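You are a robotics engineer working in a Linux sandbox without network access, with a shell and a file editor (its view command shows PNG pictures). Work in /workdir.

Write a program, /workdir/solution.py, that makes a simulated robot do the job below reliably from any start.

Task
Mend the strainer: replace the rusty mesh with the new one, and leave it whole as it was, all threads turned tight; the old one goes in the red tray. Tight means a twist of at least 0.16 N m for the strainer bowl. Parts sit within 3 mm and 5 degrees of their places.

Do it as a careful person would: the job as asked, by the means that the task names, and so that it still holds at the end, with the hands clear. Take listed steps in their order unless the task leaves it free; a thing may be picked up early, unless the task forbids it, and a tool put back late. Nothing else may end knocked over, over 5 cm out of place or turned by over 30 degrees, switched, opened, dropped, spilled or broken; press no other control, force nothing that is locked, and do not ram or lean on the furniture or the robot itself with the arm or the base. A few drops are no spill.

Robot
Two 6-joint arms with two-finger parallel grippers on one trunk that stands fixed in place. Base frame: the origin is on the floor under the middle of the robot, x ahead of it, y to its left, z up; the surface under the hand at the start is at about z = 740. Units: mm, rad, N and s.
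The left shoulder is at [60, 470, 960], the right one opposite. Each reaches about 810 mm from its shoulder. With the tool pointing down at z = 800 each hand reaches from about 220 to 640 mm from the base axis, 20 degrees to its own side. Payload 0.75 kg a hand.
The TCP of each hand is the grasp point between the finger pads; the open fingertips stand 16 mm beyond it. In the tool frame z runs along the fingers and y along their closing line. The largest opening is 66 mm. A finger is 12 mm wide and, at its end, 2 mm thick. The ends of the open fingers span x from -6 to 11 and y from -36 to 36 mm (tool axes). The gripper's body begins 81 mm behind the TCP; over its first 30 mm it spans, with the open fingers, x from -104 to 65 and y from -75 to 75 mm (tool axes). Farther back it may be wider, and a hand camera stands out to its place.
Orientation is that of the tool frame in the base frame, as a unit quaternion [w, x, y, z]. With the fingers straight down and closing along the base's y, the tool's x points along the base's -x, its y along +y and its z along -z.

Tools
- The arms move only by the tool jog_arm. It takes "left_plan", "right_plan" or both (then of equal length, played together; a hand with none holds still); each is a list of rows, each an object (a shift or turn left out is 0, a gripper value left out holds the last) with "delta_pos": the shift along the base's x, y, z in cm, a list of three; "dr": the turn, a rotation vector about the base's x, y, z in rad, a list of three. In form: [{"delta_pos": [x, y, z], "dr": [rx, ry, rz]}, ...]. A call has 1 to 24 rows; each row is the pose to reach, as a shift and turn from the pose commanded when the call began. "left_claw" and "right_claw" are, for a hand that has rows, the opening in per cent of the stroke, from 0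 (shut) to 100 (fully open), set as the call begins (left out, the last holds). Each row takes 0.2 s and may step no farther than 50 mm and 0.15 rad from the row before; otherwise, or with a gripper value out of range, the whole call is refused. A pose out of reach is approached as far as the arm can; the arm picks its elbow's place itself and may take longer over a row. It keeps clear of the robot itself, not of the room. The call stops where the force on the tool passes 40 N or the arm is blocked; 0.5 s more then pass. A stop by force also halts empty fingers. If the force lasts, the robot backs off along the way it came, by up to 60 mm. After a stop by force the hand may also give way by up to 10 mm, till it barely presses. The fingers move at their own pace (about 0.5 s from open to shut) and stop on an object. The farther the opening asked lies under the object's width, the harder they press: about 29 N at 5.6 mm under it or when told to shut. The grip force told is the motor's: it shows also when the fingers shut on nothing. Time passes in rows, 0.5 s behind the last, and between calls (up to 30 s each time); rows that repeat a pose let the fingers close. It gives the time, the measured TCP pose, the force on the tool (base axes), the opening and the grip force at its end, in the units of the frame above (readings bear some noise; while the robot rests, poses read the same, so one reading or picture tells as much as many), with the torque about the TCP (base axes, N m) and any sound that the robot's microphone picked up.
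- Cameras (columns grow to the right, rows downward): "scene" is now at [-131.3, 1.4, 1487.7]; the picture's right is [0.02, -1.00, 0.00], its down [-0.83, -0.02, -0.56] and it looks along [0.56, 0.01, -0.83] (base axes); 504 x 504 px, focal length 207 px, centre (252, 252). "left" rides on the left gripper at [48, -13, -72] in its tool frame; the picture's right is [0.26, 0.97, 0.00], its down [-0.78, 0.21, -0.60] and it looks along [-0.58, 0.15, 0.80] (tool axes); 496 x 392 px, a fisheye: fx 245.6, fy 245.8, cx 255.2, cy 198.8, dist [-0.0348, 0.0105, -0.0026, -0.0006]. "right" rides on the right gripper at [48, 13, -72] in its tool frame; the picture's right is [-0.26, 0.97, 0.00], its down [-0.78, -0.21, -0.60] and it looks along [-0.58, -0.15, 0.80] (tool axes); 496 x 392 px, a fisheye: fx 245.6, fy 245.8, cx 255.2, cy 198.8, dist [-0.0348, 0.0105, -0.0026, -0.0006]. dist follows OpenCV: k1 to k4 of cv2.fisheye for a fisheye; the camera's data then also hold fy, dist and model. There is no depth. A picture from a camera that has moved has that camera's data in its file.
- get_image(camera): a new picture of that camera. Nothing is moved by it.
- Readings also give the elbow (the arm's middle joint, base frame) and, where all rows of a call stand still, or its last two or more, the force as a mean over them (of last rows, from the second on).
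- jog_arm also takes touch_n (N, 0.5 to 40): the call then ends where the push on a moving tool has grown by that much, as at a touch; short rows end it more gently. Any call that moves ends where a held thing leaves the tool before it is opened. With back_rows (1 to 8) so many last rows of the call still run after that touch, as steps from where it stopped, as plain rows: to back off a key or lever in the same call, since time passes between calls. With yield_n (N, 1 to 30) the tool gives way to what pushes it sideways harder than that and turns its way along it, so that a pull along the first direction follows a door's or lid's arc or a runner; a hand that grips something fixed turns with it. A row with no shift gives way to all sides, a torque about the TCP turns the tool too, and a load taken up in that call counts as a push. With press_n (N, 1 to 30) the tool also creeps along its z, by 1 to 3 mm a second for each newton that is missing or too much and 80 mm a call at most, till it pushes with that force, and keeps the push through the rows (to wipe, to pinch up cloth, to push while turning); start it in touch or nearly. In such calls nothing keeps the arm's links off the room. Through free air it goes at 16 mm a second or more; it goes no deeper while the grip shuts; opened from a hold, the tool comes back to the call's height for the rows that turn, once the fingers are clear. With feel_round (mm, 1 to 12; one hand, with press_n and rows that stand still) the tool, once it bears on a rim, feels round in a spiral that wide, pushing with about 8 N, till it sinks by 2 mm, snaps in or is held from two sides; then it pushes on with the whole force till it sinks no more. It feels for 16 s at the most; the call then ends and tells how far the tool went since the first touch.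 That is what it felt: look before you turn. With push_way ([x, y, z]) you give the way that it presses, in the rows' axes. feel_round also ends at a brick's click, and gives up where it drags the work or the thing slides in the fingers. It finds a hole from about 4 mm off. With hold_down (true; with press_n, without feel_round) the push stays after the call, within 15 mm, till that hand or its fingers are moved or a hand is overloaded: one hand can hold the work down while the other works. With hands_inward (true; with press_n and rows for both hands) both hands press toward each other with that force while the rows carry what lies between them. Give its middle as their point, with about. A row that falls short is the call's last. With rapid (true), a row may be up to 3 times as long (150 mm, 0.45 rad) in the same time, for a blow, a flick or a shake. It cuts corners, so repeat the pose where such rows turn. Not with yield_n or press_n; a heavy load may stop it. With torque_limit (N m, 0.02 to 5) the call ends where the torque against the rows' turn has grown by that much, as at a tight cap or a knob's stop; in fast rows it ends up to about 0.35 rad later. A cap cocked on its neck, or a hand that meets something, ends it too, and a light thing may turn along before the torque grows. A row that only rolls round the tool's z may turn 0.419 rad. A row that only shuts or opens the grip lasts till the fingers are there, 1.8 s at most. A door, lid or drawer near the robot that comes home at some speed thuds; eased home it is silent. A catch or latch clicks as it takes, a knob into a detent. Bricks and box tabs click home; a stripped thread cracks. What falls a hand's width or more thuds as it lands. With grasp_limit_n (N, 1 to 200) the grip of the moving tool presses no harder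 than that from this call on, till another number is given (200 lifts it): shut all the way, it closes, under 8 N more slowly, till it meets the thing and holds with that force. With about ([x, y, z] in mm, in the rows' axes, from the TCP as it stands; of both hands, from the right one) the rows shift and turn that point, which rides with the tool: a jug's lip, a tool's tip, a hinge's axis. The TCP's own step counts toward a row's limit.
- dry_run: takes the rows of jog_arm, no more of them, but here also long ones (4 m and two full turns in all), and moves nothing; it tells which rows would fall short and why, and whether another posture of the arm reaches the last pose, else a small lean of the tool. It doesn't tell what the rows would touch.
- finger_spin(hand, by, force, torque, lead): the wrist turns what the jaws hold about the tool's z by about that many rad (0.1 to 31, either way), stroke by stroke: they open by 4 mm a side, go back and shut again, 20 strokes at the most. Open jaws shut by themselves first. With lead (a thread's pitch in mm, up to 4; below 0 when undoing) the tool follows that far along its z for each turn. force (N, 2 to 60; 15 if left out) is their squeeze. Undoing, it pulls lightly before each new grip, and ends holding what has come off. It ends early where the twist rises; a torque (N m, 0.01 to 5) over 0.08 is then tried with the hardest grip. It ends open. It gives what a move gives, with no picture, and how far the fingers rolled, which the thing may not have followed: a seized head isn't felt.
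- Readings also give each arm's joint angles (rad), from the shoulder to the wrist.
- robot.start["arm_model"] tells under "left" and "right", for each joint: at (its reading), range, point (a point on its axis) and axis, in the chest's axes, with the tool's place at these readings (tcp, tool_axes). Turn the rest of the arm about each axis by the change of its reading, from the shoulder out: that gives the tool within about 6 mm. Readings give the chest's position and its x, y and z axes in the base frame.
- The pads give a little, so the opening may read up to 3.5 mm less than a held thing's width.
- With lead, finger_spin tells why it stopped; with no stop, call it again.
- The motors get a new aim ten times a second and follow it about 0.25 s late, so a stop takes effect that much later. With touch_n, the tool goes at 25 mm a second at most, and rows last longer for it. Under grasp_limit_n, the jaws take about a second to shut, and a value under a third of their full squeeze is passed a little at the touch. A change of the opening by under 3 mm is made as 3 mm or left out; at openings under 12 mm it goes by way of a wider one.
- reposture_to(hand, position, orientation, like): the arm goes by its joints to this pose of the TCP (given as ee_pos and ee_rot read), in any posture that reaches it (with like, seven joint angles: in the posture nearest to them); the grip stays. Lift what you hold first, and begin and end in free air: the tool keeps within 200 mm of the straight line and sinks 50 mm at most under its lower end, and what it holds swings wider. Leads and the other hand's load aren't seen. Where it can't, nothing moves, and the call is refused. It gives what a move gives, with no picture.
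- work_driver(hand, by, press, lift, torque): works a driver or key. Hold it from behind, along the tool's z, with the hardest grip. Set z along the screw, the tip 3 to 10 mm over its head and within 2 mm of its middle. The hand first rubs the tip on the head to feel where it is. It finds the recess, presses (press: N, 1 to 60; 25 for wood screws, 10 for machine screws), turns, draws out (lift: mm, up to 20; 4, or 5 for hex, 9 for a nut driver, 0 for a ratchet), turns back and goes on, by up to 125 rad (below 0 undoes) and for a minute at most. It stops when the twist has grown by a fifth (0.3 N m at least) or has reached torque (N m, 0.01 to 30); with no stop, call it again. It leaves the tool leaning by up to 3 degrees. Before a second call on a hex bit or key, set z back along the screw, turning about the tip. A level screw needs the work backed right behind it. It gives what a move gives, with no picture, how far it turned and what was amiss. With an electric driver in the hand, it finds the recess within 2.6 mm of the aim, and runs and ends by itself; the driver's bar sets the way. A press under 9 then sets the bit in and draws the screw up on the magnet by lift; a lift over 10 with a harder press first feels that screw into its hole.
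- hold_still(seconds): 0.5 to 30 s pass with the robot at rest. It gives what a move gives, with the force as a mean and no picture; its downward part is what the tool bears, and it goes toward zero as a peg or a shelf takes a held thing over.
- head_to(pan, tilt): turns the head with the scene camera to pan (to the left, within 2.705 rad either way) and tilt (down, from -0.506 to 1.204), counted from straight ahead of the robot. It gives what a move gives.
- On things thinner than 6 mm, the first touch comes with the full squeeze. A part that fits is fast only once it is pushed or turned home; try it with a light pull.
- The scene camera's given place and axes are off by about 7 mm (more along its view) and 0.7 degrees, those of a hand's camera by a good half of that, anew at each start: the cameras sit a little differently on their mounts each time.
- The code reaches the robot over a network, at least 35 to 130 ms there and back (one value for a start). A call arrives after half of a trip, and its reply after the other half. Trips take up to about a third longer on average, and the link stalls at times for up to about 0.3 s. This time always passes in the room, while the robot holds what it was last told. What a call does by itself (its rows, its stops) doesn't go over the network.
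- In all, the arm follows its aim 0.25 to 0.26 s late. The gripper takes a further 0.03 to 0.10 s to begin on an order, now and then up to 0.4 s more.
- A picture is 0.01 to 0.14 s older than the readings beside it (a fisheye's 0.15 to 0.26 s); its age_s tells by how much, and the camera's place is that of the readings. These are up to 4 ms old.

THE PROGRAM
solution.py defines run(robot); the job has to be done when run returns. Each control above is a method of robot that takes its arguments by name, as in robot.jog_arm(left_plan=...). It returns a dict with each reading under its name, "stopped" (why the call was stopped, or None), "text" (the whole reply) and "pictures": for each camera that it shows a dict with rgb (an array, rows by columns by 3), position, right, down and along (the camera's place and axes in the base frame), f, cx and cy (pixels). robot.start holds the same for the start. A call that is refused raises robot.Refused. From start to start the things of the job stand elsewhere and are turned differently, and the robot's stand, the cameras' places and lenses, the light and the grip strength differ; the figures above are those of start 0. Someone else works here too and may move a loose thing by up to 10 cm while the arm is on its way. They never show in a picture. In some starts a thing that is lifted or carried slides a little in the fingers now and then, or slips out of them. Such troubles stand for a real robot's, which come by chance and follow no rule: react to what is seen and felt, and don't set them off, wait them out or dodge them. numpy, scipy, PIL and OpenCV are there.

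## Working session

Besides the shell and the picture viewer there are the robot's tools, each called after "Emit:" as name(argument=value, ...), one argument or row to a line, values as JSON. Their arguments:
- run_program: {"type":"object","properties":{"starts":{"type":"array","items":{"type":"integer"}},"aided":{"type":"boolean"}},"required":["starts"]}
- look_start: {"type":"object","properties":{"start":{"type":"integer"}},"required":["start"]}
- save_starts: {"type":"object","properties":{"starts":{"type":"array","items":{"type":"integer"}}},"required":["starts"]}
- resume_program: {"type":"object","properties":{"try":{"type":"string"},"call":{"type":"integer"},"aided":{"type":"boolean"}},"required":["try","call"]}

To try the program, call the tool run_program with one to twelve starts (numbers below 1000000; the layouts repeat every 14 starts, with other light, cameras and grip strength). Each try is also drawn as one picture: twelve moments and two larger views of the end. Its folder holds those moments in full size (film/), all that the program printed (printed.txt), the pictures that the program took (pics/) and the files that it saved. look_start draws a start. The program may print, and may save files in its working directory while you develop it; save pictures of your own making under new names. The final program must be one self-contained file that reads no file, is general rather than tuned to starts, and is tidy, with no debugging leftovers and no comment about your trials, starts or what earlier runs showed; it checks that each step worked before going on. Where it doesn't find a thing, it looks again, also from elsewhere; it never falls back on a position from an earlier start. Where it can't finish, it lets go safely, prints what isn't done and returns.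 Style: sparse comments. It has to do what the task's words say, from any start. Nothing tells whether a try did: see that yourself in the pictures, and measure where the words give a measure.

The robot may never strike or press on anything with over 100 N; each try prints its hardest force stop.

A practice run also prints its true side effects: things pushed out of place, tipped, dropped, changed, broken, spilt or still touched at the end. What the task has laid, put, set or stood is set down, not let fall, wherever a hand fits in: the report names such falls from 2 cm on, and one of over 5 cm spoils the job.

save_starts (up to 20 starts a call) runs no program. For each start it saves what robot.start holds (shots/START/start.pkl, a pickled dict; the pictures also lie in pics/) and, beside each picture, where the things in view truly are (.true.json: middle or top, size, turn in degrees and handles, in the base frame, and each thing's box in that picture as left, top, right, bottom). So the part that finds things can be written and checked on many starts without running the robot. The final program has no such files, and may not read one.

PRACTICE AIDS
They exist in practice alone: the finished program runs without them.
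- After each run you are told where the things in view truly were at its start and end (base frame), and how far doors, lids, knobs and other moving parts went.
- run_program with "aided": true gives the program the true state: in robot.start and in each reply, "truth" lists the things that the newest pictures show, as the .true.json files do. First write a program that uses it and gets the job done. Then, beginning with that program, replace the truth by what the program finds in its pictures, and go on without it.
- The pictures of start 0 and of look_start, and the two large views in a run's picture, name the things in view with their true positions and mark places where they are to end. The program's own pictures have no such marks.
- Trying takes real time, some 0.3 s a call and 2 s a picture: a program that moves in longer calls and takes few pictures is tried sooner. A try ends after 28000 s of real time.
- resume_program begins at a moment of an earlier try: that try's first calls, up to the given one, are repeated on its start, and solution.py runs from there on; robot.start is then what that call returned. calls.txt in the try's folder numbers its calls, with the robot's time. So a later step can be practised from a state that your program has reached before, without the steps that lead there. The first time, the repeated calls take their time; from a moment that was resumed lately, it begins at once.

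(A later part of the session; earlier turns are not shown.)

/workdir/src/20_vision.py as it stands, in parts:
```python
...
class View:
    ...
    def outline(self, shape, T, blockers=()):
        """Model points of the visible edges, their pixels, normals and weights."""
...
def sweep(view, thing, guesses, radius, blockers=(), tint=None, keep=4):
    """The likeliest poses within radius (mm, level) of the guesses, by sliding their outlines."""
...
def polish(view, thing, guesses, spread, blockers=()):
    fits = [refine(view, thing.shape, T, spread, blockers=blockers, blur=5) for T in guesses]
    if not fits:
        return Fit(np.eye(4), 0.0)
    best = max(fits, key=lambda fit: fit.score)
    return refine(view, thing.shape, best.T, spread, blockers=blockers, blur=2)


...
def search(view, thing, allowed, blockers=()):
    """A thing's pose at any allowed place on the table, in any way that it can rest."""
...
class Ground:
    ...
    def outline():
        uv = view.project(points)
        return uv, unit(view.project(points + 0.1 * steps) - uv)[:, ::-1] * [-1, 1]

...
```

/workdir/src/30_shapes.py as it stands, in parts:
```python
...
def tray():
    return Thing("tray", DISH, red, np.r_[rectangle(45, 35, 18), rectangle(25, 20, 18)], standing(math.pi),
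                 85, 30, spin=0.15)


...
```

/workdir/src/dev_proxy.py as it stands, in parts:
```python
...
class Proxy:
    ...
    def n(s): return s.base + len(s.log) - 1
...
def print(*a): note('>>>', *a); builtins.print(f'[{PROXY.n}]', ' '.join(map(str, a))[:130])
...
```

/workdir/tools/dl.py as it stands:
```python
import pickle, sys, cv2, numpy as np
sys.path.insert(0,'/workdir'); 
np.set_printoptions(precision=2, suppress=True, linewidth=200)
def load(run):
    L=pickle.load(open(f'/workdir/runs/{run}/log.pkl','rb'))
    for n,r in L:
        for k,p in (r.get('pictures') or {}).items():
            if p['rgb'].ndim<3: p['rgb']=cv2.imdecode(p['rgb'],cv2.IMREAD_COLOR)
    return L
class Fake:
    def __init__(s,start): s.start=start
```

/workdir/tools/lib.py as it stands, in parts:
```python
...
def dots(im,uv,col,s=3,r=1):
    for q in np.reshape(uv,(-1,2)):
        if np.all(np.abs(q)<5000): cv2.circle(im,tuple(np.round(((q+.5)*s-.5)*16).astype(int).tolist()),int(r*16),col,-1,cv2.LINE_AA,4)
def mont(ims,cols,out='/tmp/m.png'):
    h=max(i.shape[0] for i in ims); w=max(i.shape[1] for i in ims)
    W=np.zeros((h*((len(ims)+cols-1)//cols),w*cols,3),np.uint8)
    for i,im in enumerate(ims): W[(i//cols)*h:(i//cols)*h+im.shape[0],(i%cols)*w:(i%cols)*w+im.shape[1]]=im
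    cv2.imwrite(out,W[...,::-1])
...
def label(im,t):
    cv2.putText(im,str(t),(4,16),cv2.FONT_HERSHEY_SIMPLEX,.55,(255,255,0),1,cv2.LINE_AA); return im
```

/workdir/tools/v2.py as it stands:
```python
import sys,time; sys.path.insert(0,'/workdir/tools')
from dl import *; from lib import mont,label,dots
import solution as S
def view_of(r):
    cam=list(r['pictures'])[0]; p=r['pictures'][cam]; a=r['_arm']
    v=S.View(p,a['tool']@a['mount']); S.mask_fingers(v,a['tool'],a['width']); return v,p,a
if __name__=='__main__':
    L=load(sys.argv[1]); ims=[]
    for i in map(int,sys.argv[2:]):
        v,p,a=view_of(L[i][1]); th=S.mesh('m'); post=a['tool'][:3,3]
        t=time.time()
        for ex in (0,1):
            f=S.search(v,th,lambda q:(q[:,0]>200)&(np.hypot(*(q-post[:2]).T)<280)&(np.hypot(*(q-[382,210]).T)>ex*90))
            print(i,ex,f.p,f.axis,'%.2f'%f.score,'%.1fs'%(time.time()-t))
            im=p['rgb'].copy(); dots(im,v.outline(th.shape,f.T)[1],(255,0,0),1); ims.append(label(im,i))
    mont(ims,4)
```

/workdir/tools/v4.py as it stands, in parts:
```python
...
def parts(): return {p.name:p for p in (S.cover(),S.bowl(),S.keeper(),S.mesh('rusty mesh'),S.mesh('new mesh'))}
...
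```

Emit:
run_program(
  starts=[104,108,112,113,115,117,119,124,130,135],
  aided=true,
)

```text
start 104: the program ran to its end; ended at 562 s after 409 calls; force stops 0; side effects: none; picture: runs/031_start104/film.png
truly, at the start (base frame, mm): strainer head middle [438.0, -94.0, 799.0], turned -123.0 degrees; new mesh middle [432.0, 219.0, 774.0], turned -54.0 degrees; strainer cover middle [438.0, -94.0, 856.0], turned -123.0 degrees; scrap top [307.0, -320.0, 744.0], turned -92.0 degrees; red tray middle [307.0, -320.0, 755.0], turned -92.0 degrees; strainer board middle [479.0, 244.0, 744.0], turned -88.0 degrees; leaflet middle [750.0, 11.0, 873.0], turned -93.0 degrees
truly, at the end (base frame, mm): strainer head middle [437.0, -96.0, 799.0], turned -124.0 degrees; new mesh middle [436.0, -96.0, 824.0], turned -95.0 degrees; strainer cover middle [437.0, -96.0, 856.0], turned -124.0 degrees; rusty mesh middle [306.0, -319.0, 770.0], turned -138.0 degrees; scrap top [307.0, -320.0, 744.0], turned -92.0 degrees; red tray middle [307.0, -320.0, 755.0], turned -92.0 degrees; strainer board middle [479.0, 244.0, 744.0], turned -88.0 degrees; purple towel middle [611.0, 518.0, 768.0], its own corners [[577.0, 557.0, 775.0], [549.0, 487.0, 803.0], [700.0, 462.0, 786.0], [702.0, 582.0, 757.0]], 19% lying open; green linen box middle [610.0, 520.0, 775.0], turned -90.0 degrees; banded pack of pillowcases middle [378.0, -786.0, 967.0], turned 179.0 degrees; banded pack of pillowcases middle [378.0, -786.0, 932.0], turned -178.0 degrees; banded pack of pillowcases middle [377.0, -786.0, 897.0], turned -178.0 degrees

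start 108: the program ran to its end; ended at 609 s after 422 calls; force stops 0; side effects: none; picture: runs/031_start108/film.png
truly, at the start (base frame, mm): strainer head middle [370.0, -13.0, 799.0], turned -114.0 degrees; new mesh middle [373.0, 277.0, 774.0], turned 6.0 degrees; strainer cover middle [370.0, -13.0, 856.0], turned -114.0 degrees; scrap top [419.0, -372.0, 744.0], turned -61.0 degrees; strainer board middle [396.0, 234.0, 744.0], turned -101.0 degrees; red tray middle [419.0, -372.0, 755.0], turned -61.0 degrees
truly, at the end (base frame, mm): strainer head middle [369.0, -16.0, 799.0], turned -115.0 degrees; strainer cover middle [369.0, -16.0, 856.0], turned -116.0 degrees; rusty mesh middle [420.0, -369.0, 770.0], turned -149.0 degrees; scrap top [419.0, -372.0, 744.0], turned -61.0 degrees; red tray middle [419.0, -372.0, 755.0], turned -61.0 degrees; strainer board middle [396.0, 234.0, 744.0], turned -101.0 degrees; banded pack of pillowcases middle [378.0, -786.0, 967.0], turned 179.0 degrees; banded pack of pillowcases middle [378.0, -786.0, 932.0], turned -178.0 degrees; purple towel middle [611.0, 518.0, 768.0], its own corners [[577.0, 557.0, 775.0], [549.0, 487.0, 803.0], [700.0, 462.0, 786.0], [702.0, 582.0, 757.0]], 19% lying open; green linen box middle [610.0, 520.0, 775.0], turned -90.0 degrees; banded pack of pillowcases middle [377.0, -786.0, 897.0], turned -178.0 degrees

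start 112: the program ran to its end; ended at 443 s after 292 calls; force stops 0; side effects: none; picture: runs/031_start112/film.png
truly, at the start (base frame, mm): strainer head middle [438.0, -96.0, 799.0], turned -75.0 degrees; new mesh middle [422.0, 277.0, 774.0], turned 112.0 degrees; strainer cover middle [438.0, -96.0, 856.0], turned -75.0 degrees; scrap top [426.0, -339.0, 744.0], turned -69.0 degrees; red tray middle [426.0, -339.0, 755.0], turned -69.0 degrees; strainer board middle [460.0, 267.0, 744.0], turned -100.0 degrees
truly, at the end (base frame, mm): strainer head middle [433.0, -96.0, 799.0], turned -72.0 degrees; new mesh middle [348.0, 40.0, 766.0], turned 84.0 degrees; mesh keeper middle [607.0, -391.0, 748.0], turned -108.0 degrees; strainer bowl middle [327.0, -173.0, 786.0], turned 126.0 degrees; strainer cover middle [587.0, -252.0, 798.0], turned -96.0 degrees; rusty mesh middle [432.0, -349.0, 770.0], turned -91.0 degrees; scrap top [427.0, -339.0, 744.0], turned -69.0 degrees; red tray middle [427.0, -339.0, 755.0], turned -69.0 degrees; strainer board middle [460.0, 267.0, 744.0], turned -100.0 degrees; purple towel middle [661.0, 518.0, 768.0], its own corners [[627.0, 557.0, 775.0], [599.0, 487.0, 803.0], [750.0, 462.0, 786.0], [752.0, 582.0, 757.0]], 19% lying open; green linen box middle [660.0, 520.0, 775.0], turned -90.0 degrees; banded pack of pillowcases middle [428.0, -786.0, 967.0], turned 179.0 degrees; banded pack of pillowcases middle [428.0, -786.0, 932.0], turned -178.0 degrees; banded pack of pillowcases middle [427.0, -786.0, 897.0], turned -178.0 degrees
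[197] While putting the rusty mesh in the tray: the rusty mesh is not in the tray.
[220] While putting the rusty mesh in the tray: the rusty mesh is not in the tray.
[243] While putting the rusty mesh in the tray: the rusty mesh is not in the tray.
[266] While putting the rusty mesh in the tray: the rusty mesh is not in the tray.
[289] While putting the rusty mesh in the tray: the rusty mesh is not in the tray.
[292] NOT DONE putting the rusty mesh in the tray

start 113: the program ran to its end; ended at 370 s after 234 calls; force stops 2, the hardest at 57 N; side effects: none; picture: runs/031_start113/film.png
truly, at the start (base frame, mm): strainer head middle [497.0, -147.0, 799.0], turned -165.0 degrees; new mesh middle [519.0, 122.0, 774.0], turned 180.0 degrees; strainer cover middle [497.0, -147.0, 856.0], turned -165.0 degrees; scrap top [419.0, -397.0, 744.0], turned -71.0 degrees; strainer board middle [500.0, 188.0, 744.0], turned -89.0 degrees; red tray middle [419.0, -397.0, 755.0], turned -71.0 degrees
truly, at the end (base frame, mm): strainer head middle [627.0, -396.0, 799.0], turned 170.0 degrees; new mesh middle [376.0, -29.0, 766.0], turned 159.0 degrees; mesh keeper middle [627.0, -396.0, 859.0], turned 166.0 degrees; strainer bowl middle [357.0, -247.0, 786.0], turned 40.0 degrees; strainer cover middle [605.0, -482.0, 798.0], turned 138.0 degrees; rusty mesh middle [627.0, -397.0, 824.0], turned 170.0 degrees; scrap top [419.0, -397.0, 744.0], turned -71.0 degrees; red tray middle [419.0, -397.0, 755.0], turned -71.0 degrees; strainer board middle [500.0, 188.0, 744.0], turned -89.0 degrees; purple towel middle [661.0, 468.0, 768.0], its own corners [[627.0, 507.0, 775.0], [599.0, 437.0, 803.0], [750.0, 412.0, 786.0], [752.0, 532.0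, 757.0]], 19% lying open; green linen box middle [660.0, 470.0, 775.0], turned -90.0 degrees
[168] While taking off the keeper: the right arm was stopped: stopped in row 15 (right hand): the force on the tool passed its limit at 
[169] While taking off the keeper: the right arm was stopped: stopped in row 8 (right hand): the force on the tool passed its limit at 5
[170] While taking off the keeper: the right arm was stopped: stopped in row 5 (right hand): the held thing left the tool; the commanded
[200] While taking off the keeper: the keeper is nowhere in sight.
[231] While taking off the keeper: the keeper is nowhere in sight.
[234] NOT DONE taking off the keeper

start 115: the program ran to its end; ended at 459 s after 313 calls; force stops 0; side effects: none; picture: runs/031_start115/film.png
truly, at the start (base frame, mm): strainer head middle [392.0, -11.0, 799.0], turned -121.0 degrees; new mesh middle [288.0, 210.0, 754.0], turned -82.0 degrees; strainer cover middle [392.0, -11.0, 856.0], turned -121.0 degrees; scrap top [351.0, -342.0, 744.0], turned -57.0 degrees; strainer board middle [438.0, 260.0, 744.0], turned -82.0 degrees; red tray middle [351.0, -342.0, 755.0], turned -57.0 degrees; leaflet middle [745.0, 0.0, 873.0], turned -96.0 degrees
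truly, at the end (base frame, mm): 
[209] While putting the rusty mesh in the tray: the rusty mesh is not in the tray.
[236] While putting the rusty mesh in the tray: the rusty mesh is not in the tray.
[259] While putting the rusty mesh in the tray: the rusty mesh is not in the tray.
[282] While putting the rusty mesh in the tray: the rusty mesh is not in the tray.
[311] While putting the rusty mesh in the tray: the rusty mesh is not in the tray.
[313] NOT DONE putting the rusty mesh in the tray

start 117: the program ran to its end; ended at 601 s after 408 calls; force stops 0; side effects: none; picture: runs/031_start117/film.png
truly, at the start (base frame, mm): strainer head middle [359.0, -150.0, 799.0], turned -45.0 degrees; new mesh middle [373.0, 214.0, 774.0], turned 71.0 degrees; strainer cover middle [359.0, -150.0, 856.0], turned -45.0 degrees; scrap top [403.0, -370.0, 744.0], turned -100.0 degrees; red tray middle [403.0, -370.0, 755.0], turned -100.0 degrees; strainer board middle [462.0, 190.0, 744.0], turned -80.0 degrees
truly, at the end (base frame, mm): strainer head middle [359.0, -151.0, 799.0], turned -45.0 degrees; new mesh middle [359.0, -150.0, 824.0], turned 53.0 degrees; strainer cover middle [359.0, -151.0, 856.0], turned -47.0 degrees; rusty mesh middle [402.0, -371.0, 770.0], turned -76.0 degrees; scrap top [403.0, -370.0, 744.0], turned -100.0 degrees; red tray middle [403.0, -370.0, 755.0], turned -100.0 degrees; strainer board middle [462.0, 190.0, 744.0], turned -80.0 degrees; purple towel middle [611.0, 468.0, 768.0], its own corners [[577.0, 507.0, 775.0], [549.0, 437.0, 803.0], [700.0, 412.0, 786.0], [702.0, 532.0, 757.0]], 19% lying open; green linen box middle [610.0, 470.0, 775.0], turned -90.0 degrees

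start 119: the program ran to its end; ended at 586 s after 410 calls; force stops 0; side effects: none; picture: runs/031_start119/film.png
truly, at the start (base frame, mm): strainer head middle [493.0, -66.0, 799.0], turned -149.0 degrees; new mesh middle [424.0, 264.0, 774.0], turned -14.0 degrees; strainer cover middle [493.0, -66.0, 856.0], turned -149.0 degrees; scrap top [384.0, -363.0, 744.0], turned -111.0 degrees; strainer board middle [476.0, 253.0, 744.0], turned -75.0 degrees; red tray middle [384.0, -363.0, 755.0], turned -111.0 degrees
truly, at the end (base frame, mm): strainer head middle [478.0, -73.0, 799.0], turned -144.0 degrees; new mesh middle [478.0, -73.0, 824.0], turned -56.0 degrees; strainer cover middle [478.0, -73.0, 856.0], turned -148.0 degrees; rusty mesh middle [381.0, -364.0, 770.0], turned -170.0 degrees; scrap top [384.0, -363.0, 744.0], turned -111.0 degrees; red tray middle [384.0, -363.0, 755.0], turned -111.0 degrees; strainer board middle [476.0, 253.0, 744.0], turned -75.0 degrees; purple towel middle [611.0, 518.0, 768.0], its own corners [[577.0, 557.0, 775.0], [549.0, 487.0, 803.0], [700.0, 462.0, 786.0], [702.0, 582.0, 757.0]], 19% lying open; green linen box middle [610.0, 520.0, 775.0], turned -90.0 degrees; banded pack of pillowcases middle [378.0, -786.0, 967.0], turned 179.0 degrees; banded pack of pillowcases middle [378.0, -786.0, 932.0], turned -178.0 degrees; banded pack of pillowcases middle [377.0, -786.0, 897.0], turned -178.0 degrees

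start 124: the program ran to its end; ended at 404 s after 272 calls; force stops 0; side effects: none; picture: runs/031_start124/film.png
truly, at the start (base frame, mm): strainer head middle [305.0, -24.0, 799.0], turned -96.0 degrees; new mesh middle [263.0, 169.0, 774.0], turned 140.0 degrees; strainer cover middle [305.0, -24.0, 856.0], turned -96.0 degrees; scrap top [318.0, -357.0, 744.0], turned -52.0 degrees; strainer board middle [363.0, 239.0, 744.0], turned -88.0 degrees; red tray middle [318.0, -357.0, 755.0], turned -52.0 degrees; leaflet middle [650.0, 8.0, 873.0], turned -84.0 degrees
truly, at the end (base frame, mm): strainer head middle [305.0, -24.0, 799.0], turned -96.0 degrees; new mesh middle [263.0, 169.0, 774.0], turned 140.0 degrees; mesh keeper middle [527.0, -272.0, 748.0], turned -135.0 degrees; strainer bowl middle [303.0, -176.0, 786.0], turned 91.0 degrees; strainer cover middle [441.0, -156.0, 798.0], turned -118.0 degrees; rusty mesh middle [314.0, -351.0, 770.0], turned -137.0 degrees; scrap top [318.0, -357.0, 744.0], turned -52.0 degrees; red tray middle [318.0, -357.0, 755.0], turned -52.0 degrees; strainer board middle [363.0, 239.0, 744.0], turned -88.0 degrees; purple towel middle [511.0, 519.0, 768.0], its own corners [[477.0, 558.0, 775.0], [449.0, 487.0, 803.0], [600.0, 463.0, 786.0], [602.0, 583.0, 757.0]], 19% lying open; green linen box middle [510.0, 520.0, 775.0], turned -90.0 degrees; teal t-shirt middle [690.0, -513.0, 770.0], its own corners (two of the hem, then the upper outer ends) [[636.0, -529.0, 741.0], [649.0, -466.0, 741.0], [672.0, -417.0, 741.0], [735.0, -530.0, 741.0]], the middle of its top edge [678.0, -462.0, 773.0], 21% lying open; banded pack of pillowcases middle [278.0, -786.0, 967.0], turned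 179.0 degrees; banded pack of pillowcases middle [278.0, -786.0, 932.0], turned -178.0 degrees; banded pack of pillowcases middle [278.0, -786.0, 897.0], turned -178.0 degrees
[174] While putting the rusty mesh in the tray: the rusty mesh is not in the tray.
[196] While putting the rusty mesh in the tray: the rusty mesh is not in the tray.
[219] While putting the rusty mesh in the tray: the rusty mesh is not in the tray.
[246] While putting the rusty mesh in the tray: the rusty mesh is not in the tray.
[269] While putting the rusty mesh in the tray: the rusty mesh is not in the tray.
[272] NOT DONE putting the rusty mesh in the tray

start 130: the program ran to its end; ended at 633 s after 448 calls; force stops 0; side effects: none; picture: runs/031_start130/film.png
truly, at the start (base frame, mm): strainer head middle [382.0, -98.0, 799.0], turned -92.0 degrees; new mesh middle [252.0, 197.0, 774.0], turned 95.0 degrees; strainer cover middle [382.0, -98.0, 856.0], turned -92.0 degrees; scrap top [266.0, -345.0, 744.0], turned -82.0 degrees; strainer board middle [291.0, 231.0, 744.0], turned -72.0 degrees; red tray middle [266.0, -345.0, 755.0], turned -82.0 degrees; leaflet middle [648.0, 69.0, 873.0], turned -109.0 degrees
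truly, at the end (base frame, mm): strainer head middle [382.0, -98.0, 799.0], turned -92.0 degrees; new mesh middle [382.0, -98.0, 824.0], turned 72.0 degrees; strainer cover middle [382.0, -98.0, 856.0], turned -92.0 degrees; rusty mesh middle [266.0, -348.0, 770.0], turned -118.0 degrees; scrap top [266.0, -345.0, 744.0], turned -82.0 degrees; red tray middle [266.0, -345.0, 755.0], turned -82.0 degrees; strainer board middle [291.0, 231.0, 744.0], turned -72.0 degrees; purple towel middle [511.0, 518.0, 768.0], its own corners [[477.0, 557.0, 775.0], [449.0, 487.0, 803.0], [600.0, 462.0, 786.0], [602.0, 582.0, 757.0]], 19% lying open; green linen box middle [510.0, 520.0, 775.0], turned -90.0 degrees; banded pack of pillowcases middle [278.0, -786.0, 967.0], turned 179.0 degrees; banded pack of pillowcases middle [278.0, -786.0, 932.0], turned -178.0 degrees; teal t-shirt middle [690.0, -513.0, 770.0], its own corners (two of the hem, then the upper outer ends) [[636.0, -529.0, 741.0], [648.0, -467.0, 741.0], [672.0, -417.0, 741.0], [735.0, -531.0, 741.0]], the middle of its top edge [678.0, -462.0, 773.0], 21% lying open; banded pack of pillowcases middle [277.0, -786.0, 897.0], turned -178.0 degrees
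[189] While putting the rusty mesh in the tray: the right arm cannot reach [ 265. -337.  790.].
[204] While putting the rusty mesh in the tray: the rusty mesh is not where it was.

start 135: the program ran to its end; ended at 611 s after 446 calls; force stops 0; side effects: none; picture: runs/031_start135/film.png
truly, at the start (base frame, mm): strainer head middle [443.0, -48.0, 799.0], turned -118.0 degrees; new mesh middle [411.0, 213.0, 774.0], turned 141.0 degrees; strainer cover middle [443.0, -48.0, 856.0], turned -118.0 degrees; scrap top [453.0, -400.0, 744.0], turned -103.0 degrees; red tray middle [453.0, -400.0, 755.0], turned -103.0 degrees; strainer board middle [524.0, 196.0, 744.0], turned -91.0 degrees
truly, at the end (base frame, mm): strainer head middle [442.0, -48.0, 799.0], turned -118.0 degrees; new mesh middle [442.0, -48.0, 824.0], turned 107.0 degrees; strainer cover middle [442.0, -48.0, 856.0], turned -118.0 degrees; rusty mesh middle [453.0, -397.0, 770.0], turned -155.0 degrees; scrap top [453.0, -400.0, 744.0], turned -103.0 degrees; red tray middle [453.0, -400.0, 755.0], turned -103.0 degrees; strainer board middle [524.0, 196.0, 744.0], turned -91.0 degrees; purple towel middle [661.0, 468.0, 768.0], its own corners [[627.0, 507.0, 775.0], [599.0, 437.0, 803.0], [750.0, 412.0, 786.0], [752.0, 532.0, 757.0]], 19% lying open; green linen box middle [660.0, 470.0, 775.0], turned -90.0 degrees
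```

```bash
cd /workdir; cat > tools/n.sh <<'E'
#!/bin/sh
# n.sh run from to [exclude regex]
echo "== $1"; awk -F'[][ ]' -v a=$2 -v b=$3 '$2>=a && $2<=b' /workdir/runs/$1/notes.txt | grep -v -E "\] (${4:-TRUE})" | cut -c1-125
E
chmod +x tools/n.sh; tools/n.sh 031_start113 152 170 'align|TRUE'; tools/n.sh 031_start112 184 198 'align|TRUE'; tools/n.sh 031_start124 162 174 'align|TRUE';  tools/n.sh 031_start115 197 209 'align|TRUE'; tools/n.sh 031_start130 183 204 'align|TRUE'
```

```text
== 031_start113
[152 250s] head [ 511.3 -138.6  739.5] [ 0.1  0.4 57.3] 0.75 0.725
[154 252s] gripped 16.2
[155 252s] held [ 6.  -0.1 24.5] [-17.6  -1.2 -54.5] 0.665
[155 252s] held [ 6.2 -0.  24.4] [-18.1  -1.7 -54.3] 0.666
[155 252s] head [ 511.3 -138.6  739.1] [ 0.2  0.5 57.3] 0.736 0.717
[155 252s] rel keeper [ -0.7   0.3 110.8] [ 2.2 -1.8]
[156 254s] pull 1 0.0369
[157 255s] pull 2 0.0226
[158 256s] pull 3 -0.03
[159 257s] pull 4 0.0718
[160 258s] pull 5 0.0182
[161 259s] pull 6 0.0602
[162 261s] pull 7 2.7
[163 262s] pull 8 4.96
[164 263s] pull 9 8.66
[165 263s] held [ 6.3 -0.1 24.5] [-19.2  -1.  -54. ] 0.672
[165 263s] head [ 516.3 -131.5  746.9] [-0.5 -0.  57.3] 0.762 0.741
[165 263s] rel keeper [ -1.2  -0.  111.4] [ 3.6 -2.2]
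[167 267s] park [ 650. -420.  740.] 0 0.75
[168 272s] !! {'stopped': 'stopped in row 15 (right hand): the force on the tool passed its limit at 51 N (the readings are f
[168 272s] >>> While taking off the keeper: the right arm was stopped: stopped in row 15 (right hand): the force on the tool 
[168 272s] park [ 650. -420.  740.] 0 0.75
[169 275s] !! {'stopped': 'stopped in row 8 (right hand): the force on the tool passed its limit at 57 N (the readings are fr
[169 275s] >>> While taking off the keeper: the right arm was stopped: stopped in row 8 (right hand): the force on the tool p
[169 275s] park [ 650. -420.  740.] 0 0.75
[170 278s] !! {'stopped': 'stopped in row 5 (right hand): the held thing left the tool; the commanded pose is now the measure
[170 278s] >>> While taking off the keeper: the right arm was stopped: stopped in row 5 (right hand): the held thing left the
== 031_start112
[187 301s] held [10.9 -0.  48. ] [-15.4  -0.1 -55.2] 0.775
[187 301s] tray [ 428.1 -338.4  721.1] 0.614
[189 304s] held [10.9 -0.  48.3] [-15.5   0.1 -55.2] 0.793
[190 305s] down 18 -0.0337
[191 307s] down 9 0.176
[192 308s] down 0 1.87
[193 310s] down -3 4.94
[197 314s] rusty mesh [ 430.2 -336.7  745.8] [ 0.   0.1 57.3] 0.724 0.704
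[197 314s] >>> While putting the rusty mesh in the tray: the rusty mesh is not in the tray.
== 031_start124
[165 261s] held [14.2  0.2 49. ] [-15.7  -0.3 -55.1] 0.778
[165 261s] tray [ 297.1 -352.2  722. ] 0.622
[167 263s] held [14.2  0.2 48.9] [-15.7  -0.2 -55.1] 0.791
[168 266s] down 18 0.275
[169 268s] down 9 -1.05
[170 269s] down 0 3.07
[174 274s] rusty mesh [ 296.6 -350.9  747.5] [-0.   0.5 57.3] 0.784 0.753
[174 274s] >>> While putting the rusty mesh in the tray: the rusty mesh is not in the tray.
== 031_start115
[200 309s] held [ 8.1 -0.1 45.4] [-13.2   0.1 -55.8] 0.797
[200 309s] tray [ 339.9 -341.4  719.1] 0.752
[202 312s] held [ 8.2 -0.1 45.3] [-13.3   0.  -55.7] 0.808
[203 313s] down 18 -0.927
[204 315s] down 9 -1.05
[205 316s] down 0 2.94
[209 321s] rusty mesh [ 338.4 -344.9  746.7] [ 0.2  0.5 57.3] 0.732 0.725
[209 321s] >>> While putting the rusty mesh in the tray: the rusty mesh is not in the tray.
== 031_start130
[184 295s] held [12.9  0.1 47.3] [-15.4  -0.4 -55.2] 0.801
[184 295s] tray [ 265.3 -336.9  740.9] 0.577
[186 297s] held [13.   0.1 47.6] [-15.7  -0.4 -55.1] 0.796
[187 300s] down 18 0.105
[188 302s] down 9 -0.247
[189 304s] down 0 2.2
[189 304s] >>> While putting the rusty mesh in the tray: the right arm cannot reach [ 265. -337.  790.].
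[189 304s] park [ 450. -420.  740.] 0 0.75
[191 308s] held [13.5  0.  45.7] [-16.1   0.  -55. ] 0.798
[192 310s] down 18 0.177
[193 312s] down 9 -0.106
[194 314s] down 0 2.1
[195 315s] down -3 4.91
[199 319s] rusty mesh [ 452.2 -418.7  742. ] [ 0.  -0.2 57.3] 0.813 0.769
[201 324s] grip rusty mesh 1 0.21 0
[204 327s] rusty mesh [ 449.8 -418.6  740.3] [-0.6  0.7 57.3] 0.121 0.0716
[204 327s] >>> While putting the rusty mesh in the tray: the rusty mesh is not where it was.
```

```bash
cd /workdir && for r in runs/029* runs/030* runs/031*; do echo "$(basename $r) $(grep -E "pull |'pop'|=====.*taking" $r/notes.txt | awk '/=====/{printf " | %s:", $NF} /pop/{printf " POP"} / pull /{printf " %.1f",$NF}')" | sed 's/| bowl:[^|]*//' | cut -c1-170; done
```

```text
029_start1  | cover: -0.1 POP 6.6 | keeper: -0.2 -0.2 POP 3.8 20.3 6.6
029_start3  | cover: -0.0 0.1 0.1 0.2 POP 13.9 | keeper: -0.0 -0.0 -0.0 -0.1 POP 5.4 3.6 4.9 11.5
030_start100  | cover: 0.1 POP 4.5 4.7 6.0 | keeper: POP 2.7 5.5 5.7
030_start102  | cover: -0.1 -0.0 -0.0 POP 11.4 | keeper: -0.0 0.1 POP 3.1 17.5 6.4
030_start104  | cover: 0.1 0.1 POP 8.3 | keeper: -0.0 POP 2.5 3.7 20.2 3.5 8.6
030_start106  | cover: POP 4.1 6.8 | keeper: POP 2.3 2.6 15.2 5.6
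030_start107  | cover: 0.1 0.2 POP 11.8 | keeper: 0.1 POP 3.2 16.6 9.1
030_start109  | cover: -0.1 -0.1 -0.1 POP 17.2 | keeper: -0.1 -0.1 -0.1 -0.1 -0.1 POP 26.4 4.6 9.0
030_start110  | cover: 0.0 0.0 -0.0 -0.0 0.1 0.0 POP 18.3 | keeper: 0.1 0.1 0.1 0.1 POP 19.8 5.5
030_start111  | cover: 0.1 0.2 0.2 0.2 POP 12.3 | keeper: POP 2.2 3.4 15.3 5.3
031_start104  | cover: 0.0 0.1 0.1 POP 12.5 | keeper: -0.1 POP 3.0 17.6 7.1
031_start108  | cover: 0.1 0.2 0.2 POP 11.6 | keeper: 0.2 POP 4.6 18.4 5.4
031_start112  | cover: -0.1 -0.2 -0.2 -0.1 -0.1 POP 14.8 | keeper: -0.0 POP 2.0 2.4 16.7 5.6
031_start113  | cover: -0.2 -0.0 POP 6.6 | keeper: 0.0 0.0 -0.0 0.1 0.0 0.1 2.7 5.0 8.7
031_start115  | cover: 0.1 0.1 0.2 POP 12.3 | keeper: -0.0 -0.0 0.1 0.1 POP 21.3 2.9 7.9
031_start117  | cover: 0.2 POP 4.6 10.8 | keeper: -0.1 0.0 POP 5.3 7.8
031_start119  | cover: 0.1 0.2 POP 8.3 | keeper: 0.1 POP 2.8 4.3 22.1 5.0
031_start124  | cover: 0.0 0.0 0.0 0.0 POP 15.1 | keeper: 0.1 0.1 POP 2.8 19.0 5.6
031_start130  | cover: -0.0 0.0 0.1 0.1 POP 12.2 | keeper: 0.1 0.1 POP 2.9 4.9 25.0 5.5
031_start135  | cover: 0.1 0.2 0.2 POP 16.3 | keeper: 0.1 0.1 0.2 0.2 0.3 POP 28.1 3.3 6.8
```

```bash
cd /workdir
cat > /tmp/t1.py <<'E'
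import sys; sys.path.insert(0,'/workdir/tools')
from v4 import *
import glob,re
ims=[];P=parts(); t=S.tray()
for run in sorted(glob.glob('/workdir/runs/03[01]*')):
    m=re.search(r'\[(\d+) \d+s\] tray \[(.*?)\] (\S+)',open(run+'/notes.txt').read())
    if not m: continue
    i=int(m[1]); L=pickle.load(open(run+'/log.pkl','rb')); r=L[i][1]; del L
    p=r['pictures']['right']; p['rgb']=cv2.imdecode(p['rgb'],cv2.IMREAD_COLOR)
    v,p,a=view_of(r); T0=r['_snap']['things']['tray']['T']; bl=[(S.TUBE,a['tool']@a['grasp'])]
    pickle.dump((r,T0),open('/tmp/tray_%s.pkl'%run.split('/')[-1],'wb'))
    sp=[.02,.02,.15,10,10,1.0]
    f=S.polish(v,t,S.sweep(v,t,[T0],35,bl,keep=6),sp,bl)
    tr=[x for x in r['truth'] if x['name']=='red tray']
    print(run[-12:],m[2],m[3],'| prior',T0[:3,3],'| level',f.p,'%.2f %.2f'%(f.score,f.weakest),tr and tr[0]['size'])
    im=p['rgb'].copy(); dots(im,v.outline(t.shape,f.T,bl)[1],(0,255,0),1,.6); ims.append(label(im,run[-3:]))
mont([ims[k] for k in (9,10,11,13,14,15)],3)
E
python3 /tmp/t1.py
```

```text
030_start100  362.6 -342.   741.9 0.557 | prior [ 364.  -326.8  740. ] | level [ 363.9 -343.2  739.5] 0.60 0.49 [130.0, 110.0, 30.0]
030_start102  260.9 -343.3  740.7 0.571 | prior [ 255.8 -320.3  740. ] | level [ 260.9 -343.3  740.7] 0.57 0.47 [130.0, 110.0, 30.0]
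030_start104  328.6 -327.7  741.5 0.578 | prior [ 321.6 -313.7  740. ] | level [ 327.5 -328.   741.1] 0.58 0.48 [130.0, 110.0, 30.0]
030_start106  390.5 -299.7  744.6 0.621 | prior [ 387.8 -294.8  740. ] | level [ 390.6 -300.9  740.3] 0.61 0.49 [130.0, 110.0, 30.0]
030_start107  456.  -388.1  741.8 0.578 | prior [ 445.9 -376.5  740. ] | level [ 456.  -388.   741.6] 0.58 0.52 [130.0, 110.0, 30.0]
030_start109  303.2 -372.   744.2 0.596 | prior [ 281.  -350.2  740. ] | level [ 303.9 -373.1  742.2] 0.60 0.48 [130.0, 110.0, 30.0]
030_start110  303.1 -374.3  739.6 0.657 | prior [ 302.4 -361.   740. ] | level [ 303.1 -374.3  739.6] 0.65 0.60 [130.0, 110.0, 30.0]
030_start111  475.7 -424.6  740.7 0.561 | prior [ 470.  -421.4  740. ] | level [ 475.9 -424.5  740.3] 0.56 0.50 [130.0, 110.0, 30.0]
031_start104  330.8 -327.7  741.6 0.598 | prior [ 321.9 -315.1  740. ] | level [ 329.2 -328.   741.4] 0.61 0.52 [130.0, 110.0, 30.0]
031_start108  457.4 -353.9  741.6 0.683 | prior [ 442.3 -337.7  740. ] | level [ 457.4 -354.   741.3] 0.68 0.66 [130.0, 110.0, 30.0]
031_start112  428.1 -338.4  721.1 0.614 | prior [ 423.1 -328.   740. ] | level [ 429.7 -346.7  738.4] 0.61 0.51 [130.0, 110.0, 30.0]
031_start115  339.9 -341.4  719.1 0.752 | prior [ 336.1 -337.4  740. ] | level [ 342.7 -348.5  739. ] 0.64 0.59 []
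031_start117  389.8 -370.6  739.3 0.627 | prior [ 388.1 -358.7  740. ] | level [ 389.6 -370.7  739.6] 0.63 0.51 [130.0, 110.0, 30.0]
031_start119  399.9 -365.2  744.6 0.622 | prior [ 395.2 -361.2  740. ] | level [ 402.1 -362.9  741.7] 0.60 0.51 [130.0, 110.0, 30.0]
031_start124  297.1 -352.2  722.  0.622 | prior [ 300.9 -350.2  740. ] | level [ 302.6 -358.5  740.3] 0.59 0.56 [130.0, 110.0, 30.0]
031_start130  265.3 -336.9  740.9 0.577 | prior [ 265.8 -323.7  740. ] | level [ 265.4 -336.9  740.9] 0.58 0.45 [130.0, 110.0, 30.0]
031_start135  461.3 -401.5  741.1 0.641 | prior [ 454.9 -393.1  740. ] | level [ 461.2 -401.5  741. ] 0.64 0.57 [130.0, 110.0, 30.0]
```

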